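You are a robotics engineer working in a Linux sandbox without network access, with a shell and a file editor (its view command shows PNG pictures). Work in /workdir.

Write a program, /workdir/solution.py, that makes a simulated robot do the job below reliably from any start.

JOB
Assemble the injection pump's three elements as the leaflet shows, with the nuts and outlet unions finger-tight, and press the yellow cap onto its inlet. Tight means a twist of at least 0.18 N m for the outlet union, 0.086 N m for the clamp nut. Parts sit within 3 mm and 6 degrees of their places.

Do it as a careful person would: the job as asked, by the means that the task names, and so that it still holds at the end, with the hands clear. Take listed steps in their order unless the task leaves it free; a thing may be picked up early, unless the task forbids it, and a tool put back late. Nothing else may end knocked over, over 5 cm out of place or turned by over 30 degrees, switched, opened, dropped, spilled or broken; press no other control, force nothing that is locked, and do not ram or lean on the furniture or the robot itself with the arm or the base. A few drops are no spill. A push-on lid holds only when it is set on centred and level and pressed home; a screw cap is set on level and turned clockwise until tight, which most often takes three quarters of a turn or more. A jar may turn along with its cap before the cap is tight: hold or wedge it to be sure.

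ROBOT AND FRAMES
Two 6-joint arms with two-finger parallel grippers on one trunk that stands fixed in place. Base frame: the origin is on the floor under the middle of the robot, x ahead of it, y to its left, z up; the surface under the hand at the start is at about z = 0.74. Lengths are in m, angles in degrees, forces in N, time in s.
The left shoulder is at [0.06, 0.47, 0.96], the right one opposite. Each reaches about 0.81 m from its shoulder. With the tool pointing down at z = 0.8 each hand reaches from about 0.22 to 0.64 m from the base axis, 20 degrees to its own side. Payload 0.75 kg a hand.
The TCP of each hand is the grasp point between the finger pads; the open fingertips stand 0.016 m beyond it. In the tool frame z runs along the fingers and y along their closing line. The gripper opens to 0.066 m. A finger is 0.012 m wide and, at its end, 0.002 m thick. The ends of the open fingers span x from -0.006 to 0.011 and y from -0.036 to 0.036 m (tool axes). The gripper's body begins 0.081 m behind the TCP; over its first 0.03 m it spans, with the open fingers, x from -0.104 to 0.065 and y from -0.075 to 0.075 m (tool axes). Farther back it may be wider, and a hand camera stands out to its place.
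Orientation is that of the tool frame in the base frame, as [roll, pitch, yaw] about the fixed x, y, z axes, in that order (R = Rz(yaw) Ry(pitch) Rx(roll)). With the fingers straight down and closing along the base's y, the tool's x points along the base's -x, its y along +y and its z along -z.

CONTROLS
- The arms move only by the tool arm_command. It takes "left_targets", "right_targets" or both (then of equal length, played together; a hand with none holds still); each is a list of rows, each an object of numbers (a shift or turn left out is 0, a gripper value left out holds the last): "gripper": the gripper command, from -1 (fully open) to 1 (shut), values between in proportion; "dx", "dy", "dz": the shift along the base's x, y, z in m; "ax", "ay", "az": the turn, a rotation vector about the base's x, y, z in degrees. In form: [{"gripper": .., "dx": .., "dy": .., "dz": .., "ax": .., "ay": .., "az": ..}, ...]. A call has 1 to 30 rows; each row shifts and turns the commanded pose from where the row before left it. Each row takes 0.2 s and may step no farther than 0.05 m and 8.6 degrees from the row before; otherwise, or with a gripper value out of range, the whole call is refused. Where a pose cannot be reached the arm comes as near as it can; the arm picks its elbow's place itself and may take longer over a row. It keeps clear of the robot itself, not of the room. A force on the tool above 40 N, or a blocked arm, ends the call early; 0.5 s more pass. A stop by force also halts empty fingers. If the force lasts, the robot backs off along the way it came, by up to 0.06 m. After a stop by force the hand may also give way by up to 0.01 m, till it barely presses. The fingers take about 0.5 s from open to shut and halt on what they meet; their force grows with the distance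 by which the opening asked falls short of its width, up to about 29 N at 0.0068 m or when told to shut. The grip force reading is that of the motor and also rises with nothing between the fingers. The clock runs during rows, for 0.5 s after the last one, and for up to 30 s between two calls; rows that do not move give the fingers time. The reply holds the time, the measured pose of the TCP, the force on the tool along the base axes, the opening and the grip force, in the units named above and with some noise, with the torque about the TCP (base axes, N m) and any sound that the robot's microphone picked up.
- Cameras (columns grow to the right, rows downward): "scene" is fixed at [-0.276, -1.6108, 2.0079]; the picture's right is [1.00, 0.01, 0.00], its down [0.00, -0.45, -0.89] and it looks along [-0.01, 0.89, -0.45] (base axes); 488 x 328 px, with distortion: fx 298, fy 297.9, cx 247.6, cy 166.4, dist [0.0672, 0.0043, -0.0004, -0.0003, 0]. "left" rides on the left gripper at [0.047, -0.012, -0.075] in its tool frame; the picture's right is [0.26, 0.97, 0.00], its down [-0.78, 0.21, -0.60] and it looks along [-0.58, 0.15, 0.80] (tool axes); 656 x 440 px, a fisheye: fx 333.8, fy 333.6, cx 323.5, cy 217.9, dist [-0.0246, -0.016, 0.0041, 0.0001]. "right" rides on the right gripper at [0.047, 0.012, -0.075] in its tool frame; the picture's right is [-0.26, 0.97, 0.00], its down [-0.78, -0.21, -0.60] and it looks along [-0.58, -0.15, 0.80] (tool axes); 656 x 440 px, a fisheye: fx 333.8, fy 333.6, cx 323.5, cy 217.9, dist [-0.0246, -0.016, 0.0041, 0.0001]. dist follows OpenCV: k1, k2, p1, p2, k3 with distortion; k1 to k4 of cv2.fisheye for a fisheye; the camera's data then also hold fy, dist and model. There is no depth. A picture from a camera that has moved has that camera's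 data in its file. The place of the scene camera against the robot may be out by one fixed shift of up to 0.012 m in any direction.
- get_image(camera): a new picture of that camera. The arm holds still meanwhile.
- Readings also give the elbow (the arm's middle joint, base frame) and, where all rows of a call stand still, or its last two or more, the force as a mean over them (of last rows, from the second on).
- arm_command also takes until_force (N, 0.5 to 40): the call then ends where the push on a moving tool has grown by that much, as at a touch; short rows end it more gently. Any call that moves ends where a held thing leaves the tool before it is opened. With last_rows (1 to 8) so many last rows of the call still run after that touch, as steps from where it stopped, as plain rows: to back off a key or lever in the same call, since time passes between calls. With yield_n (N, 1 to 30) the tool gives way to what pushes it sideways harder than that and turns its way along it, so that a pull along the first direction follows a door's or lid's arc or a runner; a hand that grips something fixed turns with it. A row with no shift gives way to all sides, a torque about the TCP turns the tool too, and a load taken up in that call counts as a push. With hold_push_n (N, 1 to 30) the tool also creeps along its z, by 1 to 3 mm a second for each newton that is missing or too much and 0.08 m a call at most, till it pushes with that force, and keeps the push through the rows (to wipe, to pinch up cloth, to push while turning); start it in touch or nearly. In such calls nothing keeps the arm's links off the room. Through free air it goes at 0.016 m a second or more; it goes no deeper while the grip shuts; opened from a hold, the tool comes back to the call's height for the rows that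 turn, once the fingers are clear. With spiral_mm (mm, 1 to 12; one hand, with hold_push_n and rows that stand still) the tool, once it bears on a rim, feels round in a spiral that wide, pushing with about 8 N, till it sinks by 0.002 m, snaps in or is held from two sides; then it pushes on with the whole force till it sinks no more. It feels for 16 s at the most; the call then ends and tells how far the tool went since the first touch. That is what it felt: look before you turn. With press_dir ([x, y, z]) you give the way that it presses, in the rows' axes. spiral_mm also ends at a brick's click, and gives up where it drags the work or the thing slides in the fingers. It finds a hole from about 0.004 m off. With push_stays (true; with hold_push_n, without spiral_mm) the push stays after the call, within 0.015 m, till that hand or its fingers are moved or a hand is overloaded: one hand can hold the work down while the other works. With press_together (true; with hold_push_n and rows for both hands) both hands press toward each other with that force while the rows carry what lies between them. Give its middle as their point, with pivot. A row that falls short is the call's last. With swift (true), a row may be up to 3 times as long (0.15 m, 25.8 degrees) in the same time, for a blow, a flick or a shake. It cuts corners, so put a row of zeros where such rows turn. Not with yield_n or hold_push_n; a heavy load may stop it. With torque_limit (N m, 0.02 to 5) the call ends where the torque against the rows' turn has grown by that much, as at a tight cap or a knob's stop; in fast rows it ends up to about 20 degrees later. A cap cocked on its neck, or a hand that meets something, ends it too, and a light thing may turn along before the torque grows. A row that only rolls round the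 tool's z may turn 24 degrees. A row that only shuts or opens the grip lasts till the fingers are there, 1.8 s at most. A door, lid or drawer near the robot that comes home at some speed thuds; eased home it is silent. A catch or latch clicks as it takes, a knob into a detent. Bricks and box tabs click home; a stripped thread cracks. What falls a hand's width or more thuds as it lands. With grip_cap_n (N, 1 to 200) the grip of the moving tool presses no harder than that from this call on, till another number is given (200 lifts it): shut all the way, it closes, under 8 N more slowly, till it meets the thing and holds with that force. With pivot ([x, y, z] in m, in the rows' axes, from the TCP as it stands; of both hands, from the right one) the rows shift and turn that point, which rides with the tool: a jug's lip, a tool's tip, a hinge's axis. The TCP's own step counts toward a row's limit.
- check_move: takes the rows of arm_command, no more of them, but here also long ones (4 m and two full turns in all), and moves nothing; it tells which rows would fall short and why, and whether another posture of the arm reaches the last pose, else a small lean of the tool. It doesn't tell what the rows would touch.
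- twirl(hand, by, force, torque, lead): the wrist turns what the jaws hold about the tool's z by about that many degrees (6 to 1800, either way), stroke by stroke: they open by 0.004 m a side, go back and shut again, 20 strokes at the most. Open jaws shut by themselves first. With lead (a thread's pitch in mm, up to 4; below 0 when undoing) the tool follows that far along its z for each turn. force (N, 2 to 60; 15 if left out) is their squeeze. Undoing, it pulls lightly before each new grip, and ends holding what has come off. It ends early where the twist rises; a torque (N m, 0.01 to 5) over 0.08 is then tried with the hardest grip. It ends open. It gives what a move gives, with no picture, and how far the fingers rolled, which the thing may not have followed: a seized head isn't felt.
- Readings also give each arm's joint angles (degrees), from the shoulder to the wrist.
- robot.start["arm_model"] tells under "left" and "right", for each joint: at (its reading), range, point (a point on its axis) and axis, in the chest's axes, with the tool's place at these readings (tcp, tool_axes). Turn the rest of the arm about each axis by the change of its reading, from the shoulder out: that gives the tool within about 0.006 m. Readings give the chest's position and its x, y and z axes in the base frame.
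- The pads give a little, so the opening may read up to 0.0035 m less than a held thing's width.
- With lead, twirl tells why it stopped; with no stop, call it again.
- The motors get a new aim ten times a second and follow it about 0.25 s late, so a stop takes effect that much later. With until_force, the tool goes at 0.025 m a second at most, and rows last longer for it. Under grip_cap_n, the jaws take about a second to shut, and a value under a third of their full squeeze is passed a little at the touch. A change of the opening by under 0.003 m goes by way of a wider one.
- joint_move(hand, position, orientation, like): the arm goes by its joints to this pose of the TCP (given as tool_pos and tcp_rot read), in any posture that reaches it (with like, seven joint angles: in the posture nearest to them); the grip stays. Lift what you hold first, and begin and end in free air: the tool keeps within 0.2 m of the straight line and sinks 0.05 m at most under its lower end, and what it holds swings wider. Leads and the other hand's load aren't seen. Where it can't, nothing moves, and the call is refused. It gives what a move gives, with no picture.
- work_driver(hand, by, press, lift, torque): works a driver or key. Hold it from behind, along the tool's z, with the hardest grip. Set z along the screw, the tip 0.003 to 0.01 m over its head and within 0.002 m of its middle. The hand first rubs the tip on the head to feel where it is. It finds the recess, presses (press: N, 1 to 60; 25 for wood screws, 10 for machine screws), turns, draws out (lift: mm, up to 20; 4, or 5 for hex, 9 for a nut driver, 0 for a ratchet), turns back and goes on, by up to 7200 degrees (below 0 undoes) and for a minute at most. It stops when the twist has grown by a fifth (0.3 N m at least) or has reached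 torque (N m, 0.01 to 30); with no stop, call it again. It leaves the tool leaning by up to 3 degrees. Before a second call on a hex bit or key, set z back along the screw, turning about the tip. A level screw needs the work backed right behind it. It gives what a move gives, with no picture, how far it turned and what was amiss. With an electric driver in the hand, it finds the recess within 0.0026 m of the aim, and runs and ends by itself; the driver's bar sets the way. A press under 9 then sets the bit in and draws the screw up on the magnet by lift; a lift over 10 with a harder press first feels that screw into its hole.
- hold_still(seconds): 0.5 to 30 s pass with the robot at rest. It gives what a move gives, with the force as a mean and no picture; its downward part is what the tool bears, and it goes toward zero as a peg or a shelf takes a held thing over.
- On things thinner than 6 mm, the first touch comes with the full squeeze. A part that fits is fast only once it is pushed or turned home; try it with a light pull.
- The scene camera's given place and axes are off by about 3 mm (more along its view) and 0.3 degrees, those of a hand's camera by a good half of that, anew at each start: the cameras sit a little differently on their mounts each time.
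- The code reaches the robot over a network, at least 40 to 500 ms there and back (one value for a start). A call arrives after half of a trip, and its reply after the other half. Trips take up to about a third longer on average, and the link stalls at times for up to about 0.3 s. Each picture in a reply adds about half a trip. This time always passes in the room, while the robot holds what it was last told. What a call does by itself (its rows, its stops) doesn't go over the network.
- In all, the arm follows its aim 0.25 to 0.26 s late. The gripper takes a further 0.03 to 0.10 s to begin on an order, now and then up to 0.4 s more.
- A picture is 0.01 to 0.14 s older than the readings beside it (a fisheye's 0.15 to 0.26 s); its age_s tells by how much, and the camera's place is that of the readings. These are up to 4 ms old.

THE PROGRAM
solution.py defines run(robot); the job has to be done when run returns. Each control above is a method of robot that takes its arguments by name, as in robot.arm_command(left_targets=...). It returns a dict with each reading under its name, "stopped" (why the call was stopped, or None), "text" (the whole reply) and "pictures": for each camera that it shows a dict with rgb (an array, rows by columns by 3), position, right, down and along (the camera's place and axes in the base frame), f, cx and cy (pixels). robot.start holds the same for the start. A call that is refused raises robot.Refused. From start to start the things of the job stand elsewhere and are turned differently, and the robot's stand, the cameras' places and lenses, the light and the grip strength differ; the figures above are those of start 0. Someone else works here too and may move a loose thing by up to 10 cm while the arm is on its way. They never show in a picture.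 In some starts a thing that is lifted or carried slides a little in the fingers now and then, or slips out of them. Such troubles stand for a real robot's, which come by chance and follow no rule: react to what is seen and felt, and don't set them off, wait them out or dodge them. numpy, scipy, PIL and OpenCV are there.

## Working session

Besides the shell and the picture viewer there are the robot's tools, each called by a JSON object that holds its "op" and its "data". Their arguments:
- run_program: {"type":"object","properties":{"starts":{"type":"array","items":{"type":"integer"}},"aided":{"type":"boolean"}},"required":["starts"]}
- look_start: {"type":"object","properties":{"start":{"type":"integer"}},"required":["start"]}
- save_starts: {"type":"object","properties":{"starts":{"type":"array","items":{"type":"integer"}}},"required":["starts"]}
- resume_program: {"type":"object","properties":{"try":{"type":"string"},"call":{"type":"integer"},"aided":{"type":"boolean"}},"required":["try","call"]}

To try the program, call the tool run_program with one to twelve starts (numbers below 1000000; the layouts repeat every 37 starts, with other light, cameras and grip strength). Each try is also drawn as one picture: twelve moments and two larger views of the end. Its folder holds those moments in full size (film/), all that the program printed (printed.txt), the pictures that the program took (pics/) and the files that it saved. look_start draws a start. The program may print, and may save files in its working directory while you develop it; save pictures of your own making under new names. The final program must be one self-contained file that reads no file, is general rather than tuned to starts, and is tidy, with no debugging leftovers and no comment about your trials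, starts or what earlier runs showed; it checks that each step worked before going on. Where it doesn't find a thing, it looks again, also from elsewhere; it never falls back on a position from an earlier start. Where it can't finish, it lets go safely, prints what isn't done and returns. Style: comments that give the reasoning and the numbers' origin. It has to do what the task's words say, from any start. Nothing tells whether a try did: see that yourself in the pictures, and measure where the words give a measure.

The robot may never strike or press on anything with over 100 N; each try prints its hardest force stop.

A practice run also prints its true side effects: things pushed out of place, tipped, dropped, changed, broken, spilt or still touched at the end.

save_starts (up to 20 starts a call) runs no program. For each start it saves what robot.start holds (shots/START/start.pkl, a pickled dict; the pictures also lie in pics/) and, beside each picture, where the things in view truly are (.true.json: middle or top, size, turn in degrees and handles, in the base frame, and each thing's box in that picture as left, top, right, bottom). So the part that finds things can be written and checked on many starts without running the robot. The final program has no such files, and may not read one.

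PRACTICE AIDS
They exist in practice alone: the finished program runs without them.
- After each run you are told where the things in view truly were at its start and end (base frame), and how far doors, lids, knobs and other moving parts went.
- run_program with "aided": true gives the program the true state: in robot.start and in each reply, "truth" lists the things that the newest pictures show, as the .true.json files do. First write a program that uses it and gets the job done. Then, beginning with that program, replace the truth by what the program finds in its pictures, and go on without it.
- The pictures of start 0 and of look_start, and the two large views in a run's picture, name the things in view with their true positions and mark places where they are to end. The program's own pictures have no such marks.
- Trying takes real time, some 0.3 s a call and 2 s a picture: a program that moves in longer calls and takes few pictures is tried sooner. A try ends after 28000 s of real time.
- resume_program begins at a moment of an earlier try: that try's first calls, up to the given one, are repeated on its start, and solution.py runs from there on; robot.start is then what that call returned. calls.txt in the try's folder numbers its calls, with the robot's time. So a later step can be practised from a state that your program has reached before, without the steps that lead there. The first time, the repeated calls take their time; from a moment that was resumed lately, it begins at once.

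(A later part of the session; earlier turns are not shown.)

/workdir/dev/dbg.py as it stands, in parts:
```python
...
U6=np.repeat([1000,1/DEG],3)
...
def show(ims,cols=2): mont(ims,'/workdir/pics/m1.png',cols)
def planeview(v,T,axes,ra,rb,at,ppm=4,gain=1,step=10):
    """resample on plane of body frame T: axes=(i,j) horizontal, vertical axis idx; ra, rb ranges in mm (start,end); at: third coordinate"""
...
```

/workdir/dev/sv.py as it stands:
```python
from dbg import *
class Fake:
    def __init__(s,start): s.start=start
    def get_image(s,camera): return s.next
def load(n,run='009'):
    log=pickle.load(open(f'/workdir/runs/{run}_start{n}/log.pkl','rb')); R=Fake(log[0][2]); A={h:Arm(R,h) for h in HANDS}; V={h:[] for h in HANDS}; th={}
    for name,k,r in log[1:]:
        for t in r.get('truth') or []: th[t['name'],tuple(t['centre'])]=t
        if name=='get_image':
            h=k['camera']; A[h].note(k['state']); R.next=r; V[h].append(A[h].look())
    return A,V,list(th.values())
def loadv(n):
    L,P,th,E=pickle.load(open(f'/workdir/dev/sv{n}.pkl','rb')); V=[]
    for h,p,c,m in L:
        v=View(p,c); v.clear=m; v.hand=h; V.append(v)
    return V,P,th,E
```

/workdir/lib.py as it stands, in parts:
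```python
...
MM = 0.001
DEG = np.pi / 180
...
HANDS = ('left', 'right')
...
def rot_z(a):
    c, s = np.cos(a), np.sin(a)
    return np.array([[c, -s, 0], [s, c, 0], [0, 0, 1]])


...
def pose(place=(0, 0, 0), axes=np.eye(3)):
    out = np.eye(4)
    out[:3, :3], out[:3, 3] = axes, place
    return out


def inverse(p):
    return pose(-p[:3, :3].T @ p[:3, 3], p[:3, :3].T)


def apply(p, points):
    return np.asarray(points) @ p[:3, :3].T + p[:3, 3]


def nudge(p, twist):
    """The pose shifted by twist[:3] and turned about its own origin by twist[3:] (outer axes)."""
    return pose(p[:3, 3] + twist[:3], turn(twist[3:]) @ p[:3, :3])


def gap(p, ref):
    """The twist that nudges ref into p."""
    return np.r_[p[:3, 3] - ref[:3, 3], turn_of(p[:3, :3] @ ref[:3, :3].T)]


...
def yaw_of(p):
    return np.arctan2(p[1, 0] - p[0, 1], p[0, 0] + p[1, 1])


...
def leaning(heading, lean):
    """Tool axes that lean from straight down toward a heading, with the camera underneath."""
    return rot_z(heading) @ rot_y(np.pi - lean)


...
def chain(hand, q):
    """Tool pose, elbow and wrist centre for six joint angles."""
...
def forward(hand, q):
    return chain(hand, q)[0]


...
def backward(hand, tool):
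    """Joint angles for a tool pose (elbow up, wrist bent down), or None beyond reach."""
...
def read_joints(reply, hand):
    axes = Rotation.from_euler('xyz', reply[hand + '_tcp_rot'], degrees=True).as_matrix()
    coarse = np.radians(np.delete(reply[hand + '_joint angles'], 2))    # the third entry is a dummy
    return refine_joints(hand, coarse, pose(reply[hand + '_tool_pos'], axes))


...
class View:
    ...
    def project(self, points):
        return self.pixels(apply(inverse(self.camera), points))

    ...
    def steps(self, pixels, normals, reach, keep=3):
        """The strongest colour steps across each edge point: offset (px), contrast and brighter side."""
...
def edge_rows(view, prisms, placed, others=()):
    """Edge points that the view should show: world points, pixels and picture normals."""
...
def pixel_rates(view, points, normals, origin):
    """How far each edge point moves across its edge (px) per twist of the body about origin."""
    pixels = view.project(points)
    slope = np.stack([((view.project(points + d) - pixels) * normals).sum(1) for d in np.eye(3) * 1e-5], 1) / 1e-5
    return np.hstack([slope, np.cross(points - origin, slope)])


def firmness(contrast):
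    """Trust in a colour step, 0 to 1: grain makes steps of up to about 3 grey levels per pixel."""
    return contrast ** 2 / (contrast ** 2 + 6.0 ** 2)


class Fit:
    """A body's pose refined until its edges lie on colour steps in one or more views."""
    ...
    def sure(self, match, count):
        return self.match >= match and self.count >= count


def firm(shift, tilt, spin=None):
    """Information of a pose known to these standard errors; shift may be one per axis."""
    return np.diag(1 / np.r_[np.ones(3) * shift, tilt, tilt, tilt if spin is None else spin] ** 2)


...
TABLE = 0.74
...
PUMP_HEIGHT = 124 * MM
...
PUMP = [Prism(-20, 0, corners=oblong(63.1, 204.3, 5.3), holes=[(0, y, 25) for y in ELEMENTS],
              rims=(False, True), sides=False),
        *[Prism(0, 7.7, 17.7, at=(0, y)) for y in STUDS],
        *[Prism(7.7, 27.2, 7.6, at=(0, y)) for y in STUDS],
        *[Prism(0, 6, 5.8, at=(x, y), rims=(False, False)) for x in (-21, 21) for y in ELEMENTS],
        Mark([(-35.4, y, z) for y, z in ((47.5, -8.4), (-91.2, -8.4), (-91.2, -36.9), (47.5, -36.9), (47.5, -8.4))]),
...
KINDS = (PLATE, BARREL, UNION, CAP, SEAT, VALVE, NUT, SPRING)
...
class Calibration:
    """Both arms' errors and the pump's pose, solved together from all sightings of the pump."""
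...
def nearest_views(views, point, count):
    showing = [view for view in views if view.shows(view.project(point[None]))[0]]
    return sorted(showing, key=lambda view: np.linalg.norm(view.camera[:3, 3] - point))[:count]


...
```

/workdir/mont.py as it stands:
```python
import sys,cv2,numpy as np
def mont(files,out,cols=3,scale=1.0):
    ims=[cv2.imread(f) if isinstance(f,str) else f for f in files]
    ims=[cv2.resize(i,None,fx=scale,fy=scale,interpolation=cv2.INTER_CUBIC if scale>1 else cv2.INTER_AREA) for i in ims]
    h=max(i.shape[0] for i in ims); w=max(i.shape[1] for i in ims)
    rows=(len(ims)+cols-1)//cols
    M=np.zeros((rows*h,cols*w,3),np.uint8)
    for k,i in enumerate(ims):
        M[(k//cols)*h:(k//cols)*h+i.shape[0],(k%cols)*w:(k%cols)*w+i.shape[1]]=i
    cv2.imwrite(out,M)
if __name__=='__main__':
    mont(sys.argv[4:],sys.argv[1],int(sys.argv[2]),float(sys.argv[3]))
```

View /workdir/pics/m1.png

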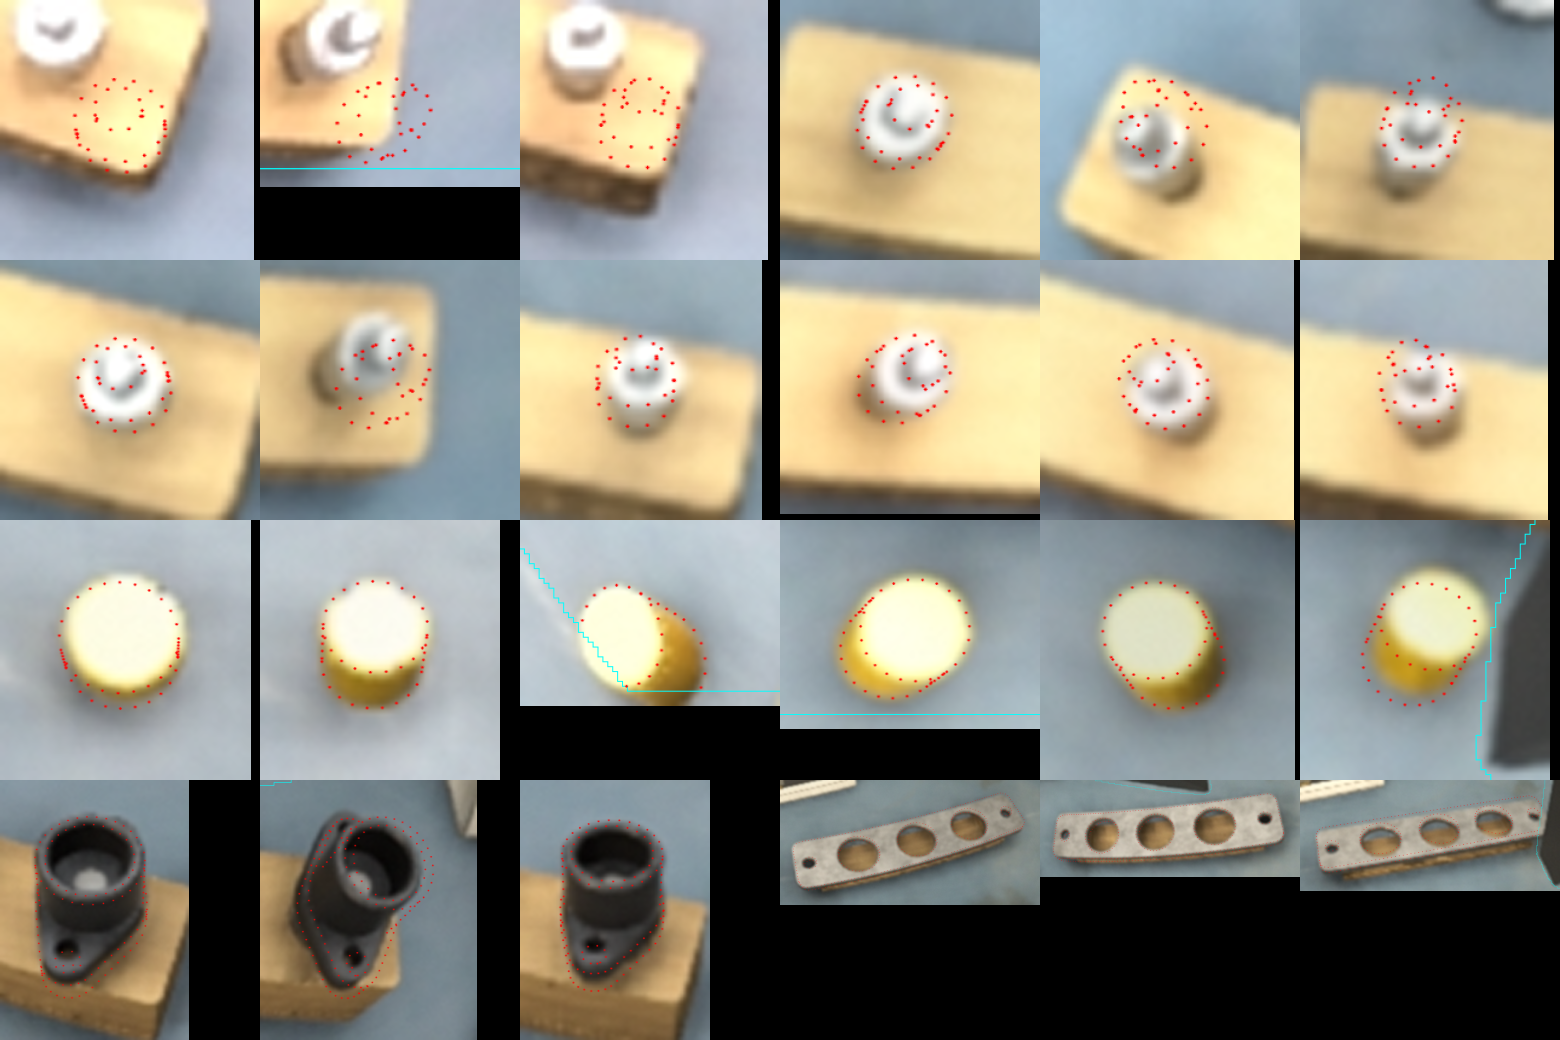

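```bash
cd /workdir; cat > dev/ba1.py <<'E'
from sv import *
rec=pickle.load(open('/tmp/r1','rb'))+pickle.load(open('/tmp/r2','rb'))
K={k.name:k for k in KINDS}; out={}
for n in eval(sys.argv[1]):
    V,P,th,E=loadv(n); A,V0,_=load(n); qs=[v.q for h in HANDS for v in V0[h]]
    st=pickle.load(open(f'/workdir/runs/009_start{n}/log.pkl','rb'))[0][2]
    prev=[read_joints(st,'left')]+qs[:10]+[backward('right',pose([0.27,-0.42,1.03],leaning(0,0)))]+qs[11:21]
    bodies=[(None,P)]+[(K[r[1]],pose(r[8]/1000,rot_z(r[9]*DEG))) for r in rec if r[0]==n and r[2] and r[5]>0.4]
    S=[]
    for i,v in enumerate(V):
        for b,(k,T) in enumerate(bodies):
            if np.linalg.norm(T[:3,3]-v.camera[:3,3])>0.36: continue
            if k is None:
                f=Fit([v],PUMP,T,firm(.005,.02),reaches=(8,5,3,2,2)); ok=f.sure(0.55,250)
            else:
                f=Fit([v],k.shape+k.holder,T,firm([4*MM,4*MM,0.5*MM],.003,.02),[(PUMP,P)],reaches=(7,5,3,2)); ok=f.sure(0.55,20)
            if ok: S.append((i,b,inverse(v.camera)@f.pose,f.information,f.pose))
    out[n]=(S,bodies,qs,prev,E); print(n,len(S))
pickle.dump(out,open(sys.argv[2],'wb'))
E
cd dev; python3 ba1.py "range(0,5)" ba_a.pkl & python3 ba1.py "range(5,10)" ba_b.pkl; wait
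cat > ba2.py <<'E'
from dbg import *
D=pickle.load(open('ba_a.pkl','rb')); D.update(pickle.load(open('ba_b.pkl','rb')))
def torque(h,q):
    # unit weights: gripper com, forearm, upper arm
    def U(q):
        T,e,w=chain(h,q); return 0.9*apply(T,[-0.02,0,-0.11])[2]+0.6*(e[2]+w[2])/2+0.4*w[2]+0.8*(e[2]+0.96)/2+0.4*e[2]
    return np.array([(U(q+d)-U(q))/1e-6 for d in np.eye(6)*1e-6])*9.81
def solve(n,feat,sig,verbose=False):
    S,bodies,qs,prev,E=D[n]; nb=len(bodies); F=[feat(HANDS[i//11],qs[i],prev[i]) for i in range(22)]; ne=F[0].shape[1]; na=15+ne
    sg=np.r_[np.tile(np.r_[Calibration.ARM,sig],2),np.tile([1,1,3*MM,.05*DEG,.05*DEG,1],nb),np.tile(np.r_[[0.2*MM]*3,[0.04*DEG]*3],22)]
    x=np.zeros(len(sg))
    for k,h in enumerate(HANDS): x[k*na:k*na+15]=E[h][0]
    def cam(i,e):
        h=HANDS[i//11]; return pose(e[6:9])@forward(h,qs[i]+e[:6]+F[i]@e[15:])@nudge(np.eye(4),e[9:15])@E[h][1]
    B0=[pose([*T[:2,3],TABLE+(PUMP_HEIGHT if k is None else k.rest)],rot_z(yaw_of(T))) for k,T in bodies]
    o=2*na+6*nb
    for it in range(6):
        C=[];J=[]
        for i in range(22):
            e=x[i//11*na:][:na]; c=cam(i,e); J.append(np.array([gap(cam(i,e+d),c) for d in np.eye(na)*1e-5]).T/1e-5); C.append(nudge(c,x[o+6*i:o+6*i+6]))
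        H=np.diag(1/sg**2); g=x/sg**2; cost=0
        for i,b,seen,info,_ in S:
            here=C[i]@seen; m=gap(here,nudge(B0[b],x[2*na+6*b:][:6])); L=np.eye(6); L[:3,3:]=np.cross(np.eye(3),here[:3,3]-C[i][:3,3]).T
            A=np.c_[L@J[i],-np.eye(6),L]; idx=np.r_[i//11*na+np.arange(na),2*na+6*b+np.arange(6),o+6*i+np.arange(6)]
            W=info/2; c2=m@W@m; w=1/(1+c2/12); cost+=12*np.log(1+c2/12); H[np.ix_(idx,idx)]+=w*A.T@W@A; g[idx]+=w*A.T@W@m
        x-=np.linalg.solve(H,g)
    ev=cost+(x**2/sg**2).sum()+np.linalg.slogdet(H*sg*sg[:,None])[1]
    if verbose:
        for k in range(2): print('  ',n,x[k*na:k*na+6]/DEG,x[k*na+6:k*na+12]*1000,x[k*na+15:(k+1)*na]/DEG)
    return ev,(x[o:]**2/sg[o:]**2).sum()
M={'none':(lambda h,q,p:np.zeros((6,0)),[]),
 'dir':(lambda h,q,p:np.diag(np.tanh((q-p)/(1*DEG))),[.3*DEG]*6),
 'sag':(lambda h,q,p:np.diag(torque(h,q)),[.001,.2*DEG,.3*DEG,1*DEG,1*DEG,2*DEG]),
 'sign':(lambda h,q,p:np.diag(np.tanh(torque(h,q)/0.02)),[.3*DEG]*6),
 'scale':(lambda h,q,p:np.diag(q-[.6,.4,1.4,0,1,0]),[.5*DEG]*6)}
if __name__=='__main__':
  for name,(f,s) in M.items():
    r=np.array([solve(n,f,s) for n in range(10)]); print(name,r[:,0].round(),r[:,0].sum().round(),r[:,1].round())
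E
python3 ba2.py
```

```text
5 67
6 65
7 66
8 61
9 65
0 59
1 71
2 68
3 54
4 71
none [ 998. 1137. 1123. 1121. 1145. 1097. 1112. 1202. 1205. 1279.] 11420.0 [ 26.  24.  17.  41.  25.  53.  41.  78.  86. 109.]
dir [1020. 1186. 1175. 1134. 1196. 1129. 1142. 1203. 1186. 1274.] 11645.0 [17. 12.  7. 28. 16. 28. 20. 38. 42. 56.]
sag [1018. 1160. 1148. 1136. 1168. 1113. 1133. 1224. 1213. 1292.] 11606.0 [ 27.  17.  14.  35.  21.  45.  37.  75.  78. 100.]
sign [1011. 1150. 1135. 1134. 1158. 1108. 1126. 1211. 1219. 1289.] 11540.0 [ 25.  23.  14.  43.  24.  49.  41.  77.  87. 101.]
scale [1015. 1170. 1156. 1124. 1170. 1123. 1141. 1228. 1204. 1290.] 11621.0 [ 28.  20.  13.  31.  17.  45.  38.  73.  72. 100.]
```

```bash
cd /workdir/dev; python3 - <<'E'
s=open('ba2.py').read()
s=s.replace("    return ev,","    if verbose: return C,nudge(B0[0],x[2*na:2*na+6]),x[o:].reshape(-1,6),[nudge(B0[b],x[2*na+6*b:][:6]) for b in range(nb)]\n    return ev,")
open('ba2.py','w').write(s)
E
cat > /tmp/f.py <<'E'
import sys,os; os.chdir('/workdir/dev'); sys.path[:0]=['/workdir','/workdir/dev']
from ba2 import *
from sv import loadv
for n in (3,8,9):
    V,P,th,E=loadv(n); print([E[h][0][:6]/DEG for h in HANDS])
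    C,P2,dev,B=solve(n,*M['none'],True)
    for i in range(22): print(i,gap(P@inverse(P2)@C[i],V[i].camera)*U6,dev[i]*U6,sum(s[0]==i for s in D[n][0]))
    print([round((b[2,3]-TABLE-k.rest)*1000,1) for b,(k,_) in zip(B[1:],D[n][1][1:])])
E
python3 /tmp/f.py
```

```text
[array([ 0.43,  0.09, -0.47, -1.09,  2.13, -0.75]), array([ 1.3 ,  0.42, -0.23, -4.48,  1.54, -2.7 ])]
   3 [ 0.39 -0.38  0.12 -1.03  2.04 -0.49] [ 0.29 -0.88 -0.51 -0.27  1.04  0.48] []
   3 [ 1.47  0.43 -0.3  -4.49  1.62 -2.81] [-0.29  0.88  0.53 -0.84  0.39 -0.92] []
0 [ 0.28 -0.02  0.04  0.16  0.08  0.03] [-0.17  0.11 -0.16  0.02  0.05  0.01] 1
1 [ 0.66  0.03 -0.06  0.19  0.09  0.04] [-0.06  0.11  0.01  0.02  0.01  0.02] 2
2 [ 0.82 -1.05 -0.59  0.14  0.06  0.03] [-0.01 -0.05  0.   -0.01  0.   -0.  ] 2
3 [ 0.96 -1.58  0.02  0.13  0.06  0.04] [-0.03 -0.   -0.02 -0.    0.01  0.  ] 2
4 [ 1.35 -2.13  0.58  0.09  0.05  0.04] [ 0.03  0.    0.    0.   -0.01 -0.  ] 2
5 [ 1.1  -1.62  0.83  0.09  0.07  0.04] [ 0. -0. -0. -0. -0. -0.] 1
6 [ 1.03 -1.05  0.47  0.12  0.02 -0.02] [ 0.2  -0.18  0.01 -0.02 -0.05 -0.04] 5
7 [-0.12 -0.05  0.24 -0.06  0.03  0.15] [ 0.03  0.05 -0.06 -0.    0.    0.03] 1
8 [-0.04 -0.21  0.53  0.06  0.12  0.14] [ 0.19 -0.06  0.04  0.   -0.03 -0.  ] 1
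9 [ 0.36 -0.46  0.53  0.07  0.21  0.06] [ 0.   -0.03 -0.2   0.02  0.02  0.02] 3
10 [ 0.03  0.01  0.66 -0.03  0.12  0.04] [-0.17  0.04  0.36 -0.   -0.01  0.01] 2
11 [-0.02  0.28  0.1  -0.03  0.01 -0.04] [ 0.   -0.13  0.   -0.02  0.   -0.02] 2
12 [-0.04  0.51 -0.01  0.    0.01  0.  ] [ 0.01 -0.02 -0.02 -0.   -0.   -0.  ] 5
13 [-0.29  0.45 -0.03  0.01  0.01 -0.  ] [ 0.03 -0.03  0.02 -0.01 -0.01 -0.  ] 2
14 [-0.45  0.31 -0.04  0.    0.04  0.01] [-0.07  0.01 -0.03  0.    0.01  0.01] 5
15 [-0.59  0.21 -0.03  0.    0.04  0.02] [-0.1   0.09 -0.05  0.01  0.02  0.02] 3
16 [-0.21 -0.09  0.15 -0.05  0.   -0.04] [ 0.03 -0.21  0.05 -0.03 -0.01 -0.02] 2
17 [ 0.1   0.48  0.14  0.02 -0.02  0.01] [ 0.19  0.17  0.08  0.02 -0.03  0.01] 9
18 [-0.43  0.06  0.14 -0.03 -0.05  0.03] [-0.11  0.    0.04 -0.    0.02  0.02] 1
19 [ 0.04  0.26  0.22 -0.03 -0.1   0.04] [ 0.18  0.13  0.14 -0.01 -0.03  0.02] 1
20 [ 0.15  0.19  0.26 -0.   -0.07 -0.04] [ 0.14  0.1   0.15  0.04 -0.04 -0.03] 1
21 [-0.35  0.26 -0.23 -0.08  0.02 -0.08] [-0.31 -0.09 -0.35 -0.01  0.06 -0.01] 1
[np.float64(0.1), np.float64(0.9), np.float64(0.0), np.float64(-1.1), np.float64(2.4), np.float64(-0.8), np.float64(-2.3), np.float64(2.2), np.float64(-0.3), np.float64(0.1), np.float64(0.9), np.float64(-1.5), np.float64(-1.7), np.float64(0.4), np.float64(0.5), np.float64(0.6), np.float64(0.0), np.float64(-0.7)]
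[array([-0.39, -0.45, -0.06,  1.51, -0.58, -2.7 ]), array([-0.23,  0.06, -0.89, -0.13,  1.34, -1.08])]
   8 [-0.53 -0.44 -0.1   1.51 -0.48 -2.75] [ 0.11  0.18 -0.44  0.96 -0.35 -0.23] []
   8 [-0.25  0.06 -0.97 -0.23  1.4  -1.18] [-0.11 -0.18 -2.43  0.32 -0.02 -1.27] []
0 [ 0.14 -0.3   0.45  0.09  0.15  0.05] [-0.2   0.27 -0.22  0.05  0.06  0.03] 1
1 [ 0.7  -0.86  0.84 -0.02  0.02 -0.02] [ 0.31 -0.19  0.11 -0.03 -0.07 -0.04] 5
2 [ 0.11 -0.64  0.77 -0.    0.11  0.03] [-0.04  0.05 -0.03  0.01  0.01  0.  ] 3
3 [-0.2  -0.4   0.67  0.02  0.16  0.04] [-0.27  0.16 -0.09  0.03  0.06  0.01] 5
4 [ 0.   -0.6   0.79 -0.05  0.08  0.02] [ 0.06 -0.17  0.07 -0.04 -0.02 -0.  ] 4
5 [ 0.2  -0.26  0.7   0.05  0.08  0.03] [ 0.07  0.13  0.07  0.03 -0.02 -0.  ] 3
6 [ 0.39 -0.64  0.78 -0.02  0.08  0.03] [ 0.08 -0.12  0.09 -0.03 -0.01  0.  ] 8
7 [0.31 0.08 0.3  0.08 0.06 0.01] [ 0.04  0.05 -0.09 -0.    0.    0.03] 1
8 [ 0.26 -0.18  0.55  0.01  0.03 -0.08] [ 0.13 -0.11  0.24 -0.02 -0.03 -0.03] 1
9 [ 0.27 -0.27  0.33  0.03  0.06  0.03] [ 0.06 -0.02 -0.09 -0.01 -0.    0.02] 2
10 [-0.06 -0.43  0.23  0.08  0.07  0.05] [-0.24 -0.05 -0.08  0.    0.03 -0.02] 1
11 [-0.21  0.34 -0.11 -0.   -0.1   0.02] [ 0.03  0.17  0.02  0.02 -0.01  0.02] 1
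12 [-0.56  0.25 -0.23 -0.03 -0.05  0.03] [-0.13 -0.04 -0.06 -0.01  0.03 -0.01] 4
13 [-0.66  0.24 -0.18 -0.03 -0.06  0.04] [ 0.06  0.02  0.02  0.   -0.01 -0.  ] 1
14 [-1.08  0.05 -0.34 -0.06  0.03  0.05] [-0.31 -0.02 -0.14 -0.01  0.07  0.01] 3
15 [-0.76  0.   -0.23 -0.06 -0.05  0.06] [ 0.1   0.09 -0.02  0.   -0.01  0.03] 4
16 [-0.79 -0.36 -0.26 -0.11 -0.03 -0.03] [-0.2  -0.31 -0.09 -0.04  0.04 -0.05] 3
17 [ 0.1   0.33  0.15 -0.01 -0.21  0.07] [ 0.57  0.21  0.31  0.03 -0.14  0.05] 6
18 [ 0.03  0.03  0.04 -0.03 -0.09  0.03] [ 0.04 -0.01  0.17  0.03 -0.   -0.01] 1
19 [-0.31 -0.1  -0.43 -0.07 -0.11  0.11] [-0.16 -0.14 -0.05 -0.03  0.01  0.05] 1
20 [-0.29  0.06 -0.57 -0.04 -0.1  -0.02] [ 0.01  0.05 -0.24  0.02  0.03 -0.02] 2
21 [-0.22  0.18 -0.15 -0.04 -0.11 -0.04] [-0.01 -0.03  0.02  0.03  0.01 -0.02] 1
[np.float64(0.1), np.float64(-0.4), np.float64(-1.3), np.float64(3.1), np.float64(1.8), np.float64(0.0), np.float64(1.1), np.float64(-0.8), np.float64(0.3), np.float64(0.9), np.float64(-0.9), np.float64(4.6), np.float64(-2.2), np.float64(2.1), np.float64(2.5), np.float64(2.2), np.float64(0.0), np.float64(-0.7), np.float64(-1.4)]
[array([ 1.06,  0.59, -0.48, -2.92, -0.17,  2.01]), array([ 0.92,  0.71, -0.76, -4.65,  1.12,  1.44])]
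   9 [ 1.2   0.38 -0.17 -2.9  -0.22  2.26] [-0.02 -2.73  2.08 -0.85 -0.32  0.07] []
   9 [ 1.01  0.51 -0.53 -4.68  1.24  1.45] [ 0.02  2.73 -0.08 -0.26 -0.59 -1.08] []
0 [ 0.37  0.07 -0.02  0.07  0.04  0.01] [-0.18  0.03 -0.12  0.01  0.04  0.  ] 1
1 [0.8  0.51 0.03 0.16 0.01 0.05] [-0.02  0.3   0.02  0.06  0.    0.03] 4
2 [ 1.38 -0.23 -0.03  0.08 -0.04  0.03] [ 0.19  0.04  0.09  0.   -0.04  0.01] 3
3 [ 1.1  -0.77  0.18  0.05  0.04  0.01] [-0.16 -0.04  0.01 -0.01  0.03 -0.01] 6
4 [ 1.23 -1.18  0.32  0.04  0.05  0.  ] [-0.19  0.   -0.1   0.01  0.04 -0.02] 3
5 [ 1.05 -0.94  0.51  0.03 -0.    0.02] [ 0.07 -0.03  0.07 -0.01 -0.02  0.01] 3
6 [ 1.1  -0.55  0.28  0.05 -0.04 -0.01] [ 0.24 -0.18  0.02 -0.03 -0.05 -0.02] 6
7 [ 0.12 -0.03  0.19 -0.05  0.13  0.04] [-0.05  0.02  0.07 -0.01  0.01  0.03] 1
8 [ 0.26 -0.08  0.42 -0.01  0.12  0.  ] [ 0.15 -0.15  0.18  0.   -0.03 -0.02] 1
9 [ 0.46 -0.18  0.32 -0.    0.09  0.01] [ 0.11 -0.09  0.   -0.01 -0.02  0.01] 3
10 [-0.05  0.25 -0.12 -0.03  0.09 -0.05] [-0.17  0.04 -0.2   0.03  0.03  0.  ] 1
11 [ 0.06  0.71  0.27 -0.13 -0.01 -0.05] [-0.1  -0.04 -0.11 -0.01  0.03 -0.  ] 1
12 [-0.05  0.61  0.05 -0.18  0.02 -0.06] [-0.1  -0.31 -0.03 -0.05  0.02 -0.05] 5
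13 [-0.15  1.4  -0.15 -0.08 -0.   -0.01] [ 0.16  0.01  0.09  0.   -0.04 -0.  ] 2
14 [-0.56  1.47 -0.03 -0.08  0.08 -0.01] [-0.23 -0.01 -0.05 -0.    0.04  0.01] 9
15 [-0.68  1.63  0.   -0.07  0.13  0.  ] [-0.39  0.08 -0.2   0.    0.09  0.03] 1
16 [-0.03  1.14  0.35 -0.13  0.01 -0.06] [ 0.03 -0.12 -0.03 -0.02 -0.   -0.01] 3
17 [ 0.78  1.49  0.62 -0.07 -0.16  0.04] [ 0.77  0.38  0.32  0.05 -0.17  0.06] 7
18 [ 0.23  0.1   0.2   0.03  0.04 -0.01] [ 0.04  0.    0.11  0.01 -0.   -0.03] 1
19 [-0.12  0.41  0.22  0.02 -0.01  0.04] [ 0.09  0.25  0.31  0.01 -0.03  0.03] 1
20 [-0.05  0.57  0.22 -0.1   0.01 -0.13] [-0.02 -0.   -0.    0.02  0.01 -0.06] 2
21 [-0.32  0.36 -0.43 -0.12 -0.03 -0.13] [-0.26 -0.19 -0.39 -0.02  0.05 -0.01] 1
[np.float64(-0.3), np.float64(-0.6), np.float64(-0.8), np.float64(0.0), np.float64(-0.1), np.float64(-0.4), np.float64(-1.3), np.float64(-0.2), np.float64(-0.2), np.float64(-0.6), np.float64(-0.4), np.float64(-0.3), np.float64(-1.1), np.float64(1.3), np.float64(0.7), np.float64(1.1), np.float64(-1.4), np.float64(-1.0), np.float64(-1.9)]
```

```bash
cd /workdir/dev; cat > ba3.py <<'E'
from ba2 import *
from sv import loadv
def edges(n):
    S,bodies,qs,prev,E=D[n]; V,P,th,E=loadv(n); out=[]
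    for i,b,seen,info,T in S:
        k=bodies[b][0]; v=V[i]; pts,px,nr=edge_rows(v,PUMP if k is None else k.shape+k.holder,T,[] if k is None else [(PUMP,P)])
        off,con,side=v.steps(px,nr,2); w=firmness(con)/(1+(off/0.55)**2)**2; be=np.arange(len(px)),w.argmax(1)
        out.append((i,b,apply(inverse(T),pts),px+off[be][:,None]*nr,nr,w[be]/(3 if k is None else 1.5),side[be]))
    return out,V
def solve2(n,ed,V,feat,sig,lens,noise=1):
    S,bodies,qs,prev,E=D[n]; nb=len(bodies); F=[feat(HANDS[i//11],qs[i],prev[i]) for i in range(22)]; ne=F[0].shape[1]; na=20+ne
    sg=np.r_[np.tile(np.r_[Calibration.ARM,lens,0.3,sig],2),[1,1,3*MM,.05*DEG,.05*DEG,1],np.tile([1,1,0.8*MM,.05*DEG,.05*DEG,1],nb-1),np.tile(np.r_[[0.2*MM]*3,[0.04*DEG]*3]*noise,22)]
    x=np.zeros(len(sg))
    for k,h in enumerate(HANDS): x[k*na:k*na+15]=E[h][0]
    def cam(i,e):
        h=HANDS[i//11]; return pose(e[6:9])@forward(h,qs[i]+e[:6]+F[i]@e[20:])@nudge(np.eye(4),e[9:15])@E[h][1]
    B0=[pose([*T[:2,3],TABLE+(PUMP_HEIGHT if k is None else k.rest)],rot_z(yaw_of(T))) for k,T in bodies]
    o=2*na+6*nb
    for it in range(8):
        C=[];J=[]
        for i in range(22):
            e=x[i//11*na:][:na]; c=cam(i,e); J.append(np.array([gap(cam(i,e+d),c) for d in np.eye(na)*1e-5]).T/1e-5); V[i].camera=nudge(c,x[o+6*i:o+6*i+6])
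        H=np.diag(1/sg**2); g=x/sg**2; cost=0; per=[]
        for i,b,pts,u,nr,w,side in ed:
            v=V[i]; e=x[i//11*na:][:na]; B=nudge(B0[b],x[2*na+6*b:][:6]); X=apply(B,pts); p=v.project(X); d=p-v.centre; r2=(d**2).sum(1)/334**2
            Jl=np.c_[(d*nr).sum(1),nr,(d*nr).sum(1)*r2,side]; m=((p-u)*nr).sum(1)+Jl@e[15:20]
            Rc=-pixel_rates(v,X,nr,v.camera[:3,3]); Ja=Rc@J[i]; Ja[:,15:20]=Jl
            A=np.c_[Ja,pixel_rates(v,X,nr,B[:3,3]),Rc]; idx=np.r_[i//11*na+np.arange(na),2*na+6*b+np.arange(6),o+6*i+np.arange(6)]
            c2=(w*m*m).sum(); c0=w.sum()*0.25; ww=1/(1+max(c2-c0,0)/12); cost+=min(c2,c0)+12*np.log(1+max(c2-c0,0)/12); H[np.ix_(idx,idx)]+=ww*A.T@(A*w[:,None]); g[idx]+=ww*A.T@(w*m)
            per.append((i,b,np.sqrt(c2/w.sum())))
        x-=np.linalg.solve(H,g)
    ev=cost+(x**2/sg**2).sum()+np.linalg.slogdet(H*sg*sg[:,None])[1]
    return ev,x[:2*na].reshape(2,-1),x[o:].reshape(-1,6),per
if __name__=='__main__':
  Z=[1e-6]*4; L=[0.01,2,2,0.005]
  for n in eval(sys.argv[1]):
    ed,V=edges(n); r={name:solve2(n,ed,V,f,s,Z) for name,(f,s) in M.items()}; r['lens']=solve2(n,ed,V,*M['none'],L); r['noise']=solve2(n,ed,V,*M['none'],Z,3)
    print(n,*['%s %.0f'%(k,v[0]-r['none'][0]) for k,v in r.items()],'| lens',r['lens'][1][:,15:20].ravel()*([100,1,1,100,1]*2),'| dir',(r['dir'][1][:,20:]/DEG).ravel())
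E
python3 ba3.py "range(0,5)" > /tmp/o1 & python3 ba3.py "range(5,10)" > /tmp/o2; wait; cat /tmp/o1 /tmp/o2
```

```text
0 none 0 dir -5 sag 4 sign 11 scale -15 lens 17 noise -14 | lens [-0.02 -0.27 -1.09 -0.04 -0.07  0.13 -0.47 -0.2  -0.17 -0.09] | dir [ 0.   -0.01 -0.01  0.01  0.06  0.04  0.01 -0.07 -0.11  0.01  0.04  0.03]
1 none 0 dir 46 sag 27 sign 11 scale 33 lens 11 noise 42 | lens [ 0.1  -0.07  0.01 -0.01 -0.1  -0.05 -0.03 -1.21 -0.06 -0.08] | dir [ 0.02 -0.02 -0.06 -0.01 -0.02 -0.01 -0.01 -0.01  0.   -0.   -0.   -0.01]
2 none 0 dir 55 sag 27 sign 10 scale 37 lens 18 noise 60 | lens [-0.03  0.75 -0.75 -0.14 -0.   -0.06 -0.36 -0.28  0.05 -0.07] | dir [-0.01  0.01 -0.01 -0.   -0.01 -0.02 -0.01  0.04  0.01  0.01  0.01  0.  ]
3 none 0 dir -6 sag 9 sign 3 scale -8 lens -8 noise -48 | lens [-0.06 -2.51  0.58 -0.28 -0.07 -0.38 -0.32  0.01  0.14 -0.11] | dir [ 0.02 -0.05 -0.11 -0.08 -0.12 -0.14 -0.04  0.02  0.01 -0.05 -0.06  0.  ]
4 none 0 dir 50 sag 26 sign 11 scale 27 lens 18 noise 40 | lens [-0.06  0.06  0.09 -0.08 -0.03 -0.16 -0.77 -0.06  0.01 -0.05] | dir [-0.    0.   -0.03 -0.   -0.02 -0.08 -0.   -0.01 -0.01 -0.   -0.03  0.01]
5 none 0 dir 33 sag 18 sign 10 scale 29 lens 12 noise 17 | lens [-0.14  0.62  0.54 -0.04 -0.04 -0.36  0.27 -0.42 -0.05 -0.11] | dir [ 0.   -0.02 -0.05 -0.03 -0.01 -0.07 -0.02 -0.03 -0.07 -0.03 -0.04 -0.  ]
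6 none 0 dir 29 sag 23 sign 15 scale 31 lens 16 noise 5 | lens [-0.18  0.95 -0.32 -0.07 -0.08 -0.35 -0.49  0.34  0.07 -0.1 ] | dir [-0.   -0.02 -0.04 -0.04 -0.04 -0.02 -0.05 -0.1  -0.12  0.   -0.07 -0.01]
7 none 0 dir -7 sag 25 sign 10 scale 22 lens -5 noise -53 | lens [-0.11  1.77  0.92 -0.1  -0.06 -0.31  0.17  0.1  -0.26 -0.11] | dir [-0.01 -0.02 -0.06 -0.05 -0.09 -0.1  -0.03 -0.04 -0.1   0.02 -0.1   0.03]
8 none 0 dir -24 sag 9 sign 12 scale 2 lens 10 noise -92 | lens [-0.16  0.59  1.05  0.04 -0.05 -0.26 -0.82  0.51  0.08 -0.13] | dir [-0.02  0.02 -0.03 -0.02 -0.05 -0.15 -0.08 -0.05 -0.11 -0.01 -0.16 -0.04]
9 none 0 dir -7 sag 9 sign 23 scale 9 lens 4 noise -84 | lens [ 0.01 -0.73  0.1  -0.29 -0.02 -0.32  1.4  -0.33 -0.11 -0.1 ] | dir [ 0.    0.02 -0.01 -0.03 -0.07 -0.07 -0.05  0.03 -0.04 -0.04 -0.13 -0.03]
```

```bash
cd /workdir
cat > /tmp/g.py <<'E'
import sys; sys.path[:0]=['/workdir','/workdir/dev']
from sv import *
V,P,th,E=loadv(2); S=P@inverse(pose([.565,.03,.864]))
ims=[]
for c,z,ra,rb in (((0.65,0.305),0.770,(110,-110),(50,-50)),((0.495,0.295),0.756,(110,-110),(50,-50)),((0.495,-0.25),0.746,(110,-110),(50,-50)),((0.65,-0.28),0.756,(110,-110),(50,-50))):
    T=S@pose([*c,z])
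    for v in nearest_views(V,T[:3,3],2): ims.append(planeview(v,T,(1,0),ra,rb,0,ppm=3.5))
show(ims,2)
print([(t['centre'],t['size'],t['yaw']) for n in range(10) for t in loadv(n)[2] if t['name']=='leaflet'])
E
python3 /tmp/g.py
```

```text
[([0.849, 0.156, 0.873], [0.42, 0.193, 0.265], -79.0), ([0.844, -0.044, 0.873], [0.42, 0.193, 0.265], -77.0), ([0.882, -0.064, 0.873], [0.42, 0.193, 0.265], -84.0), ([0.84, -0.012, 0.873], [0.42, 0.193, 0.265], -88.0), ([0.856, 0.132, 0.873], [0.42, 0.193, 0.265], -97.0), ([0.881, 0.078, 0.873], [0.42, 0.193, 0.265], -83.0), ([0.807, -0.016, 0.873], [0.42, 0.193, 0.265], -96.0), ([0.818, 0.116, 0.873], [0.42, 0.193, 0.265], -92.0), ([0.81, -0.062, 0.873], [0.42, 0.193, 0.265], -84.0), ([0.817, -0.032, 0.873], [0.42, 0.193, 0.265], -85.0)]
```

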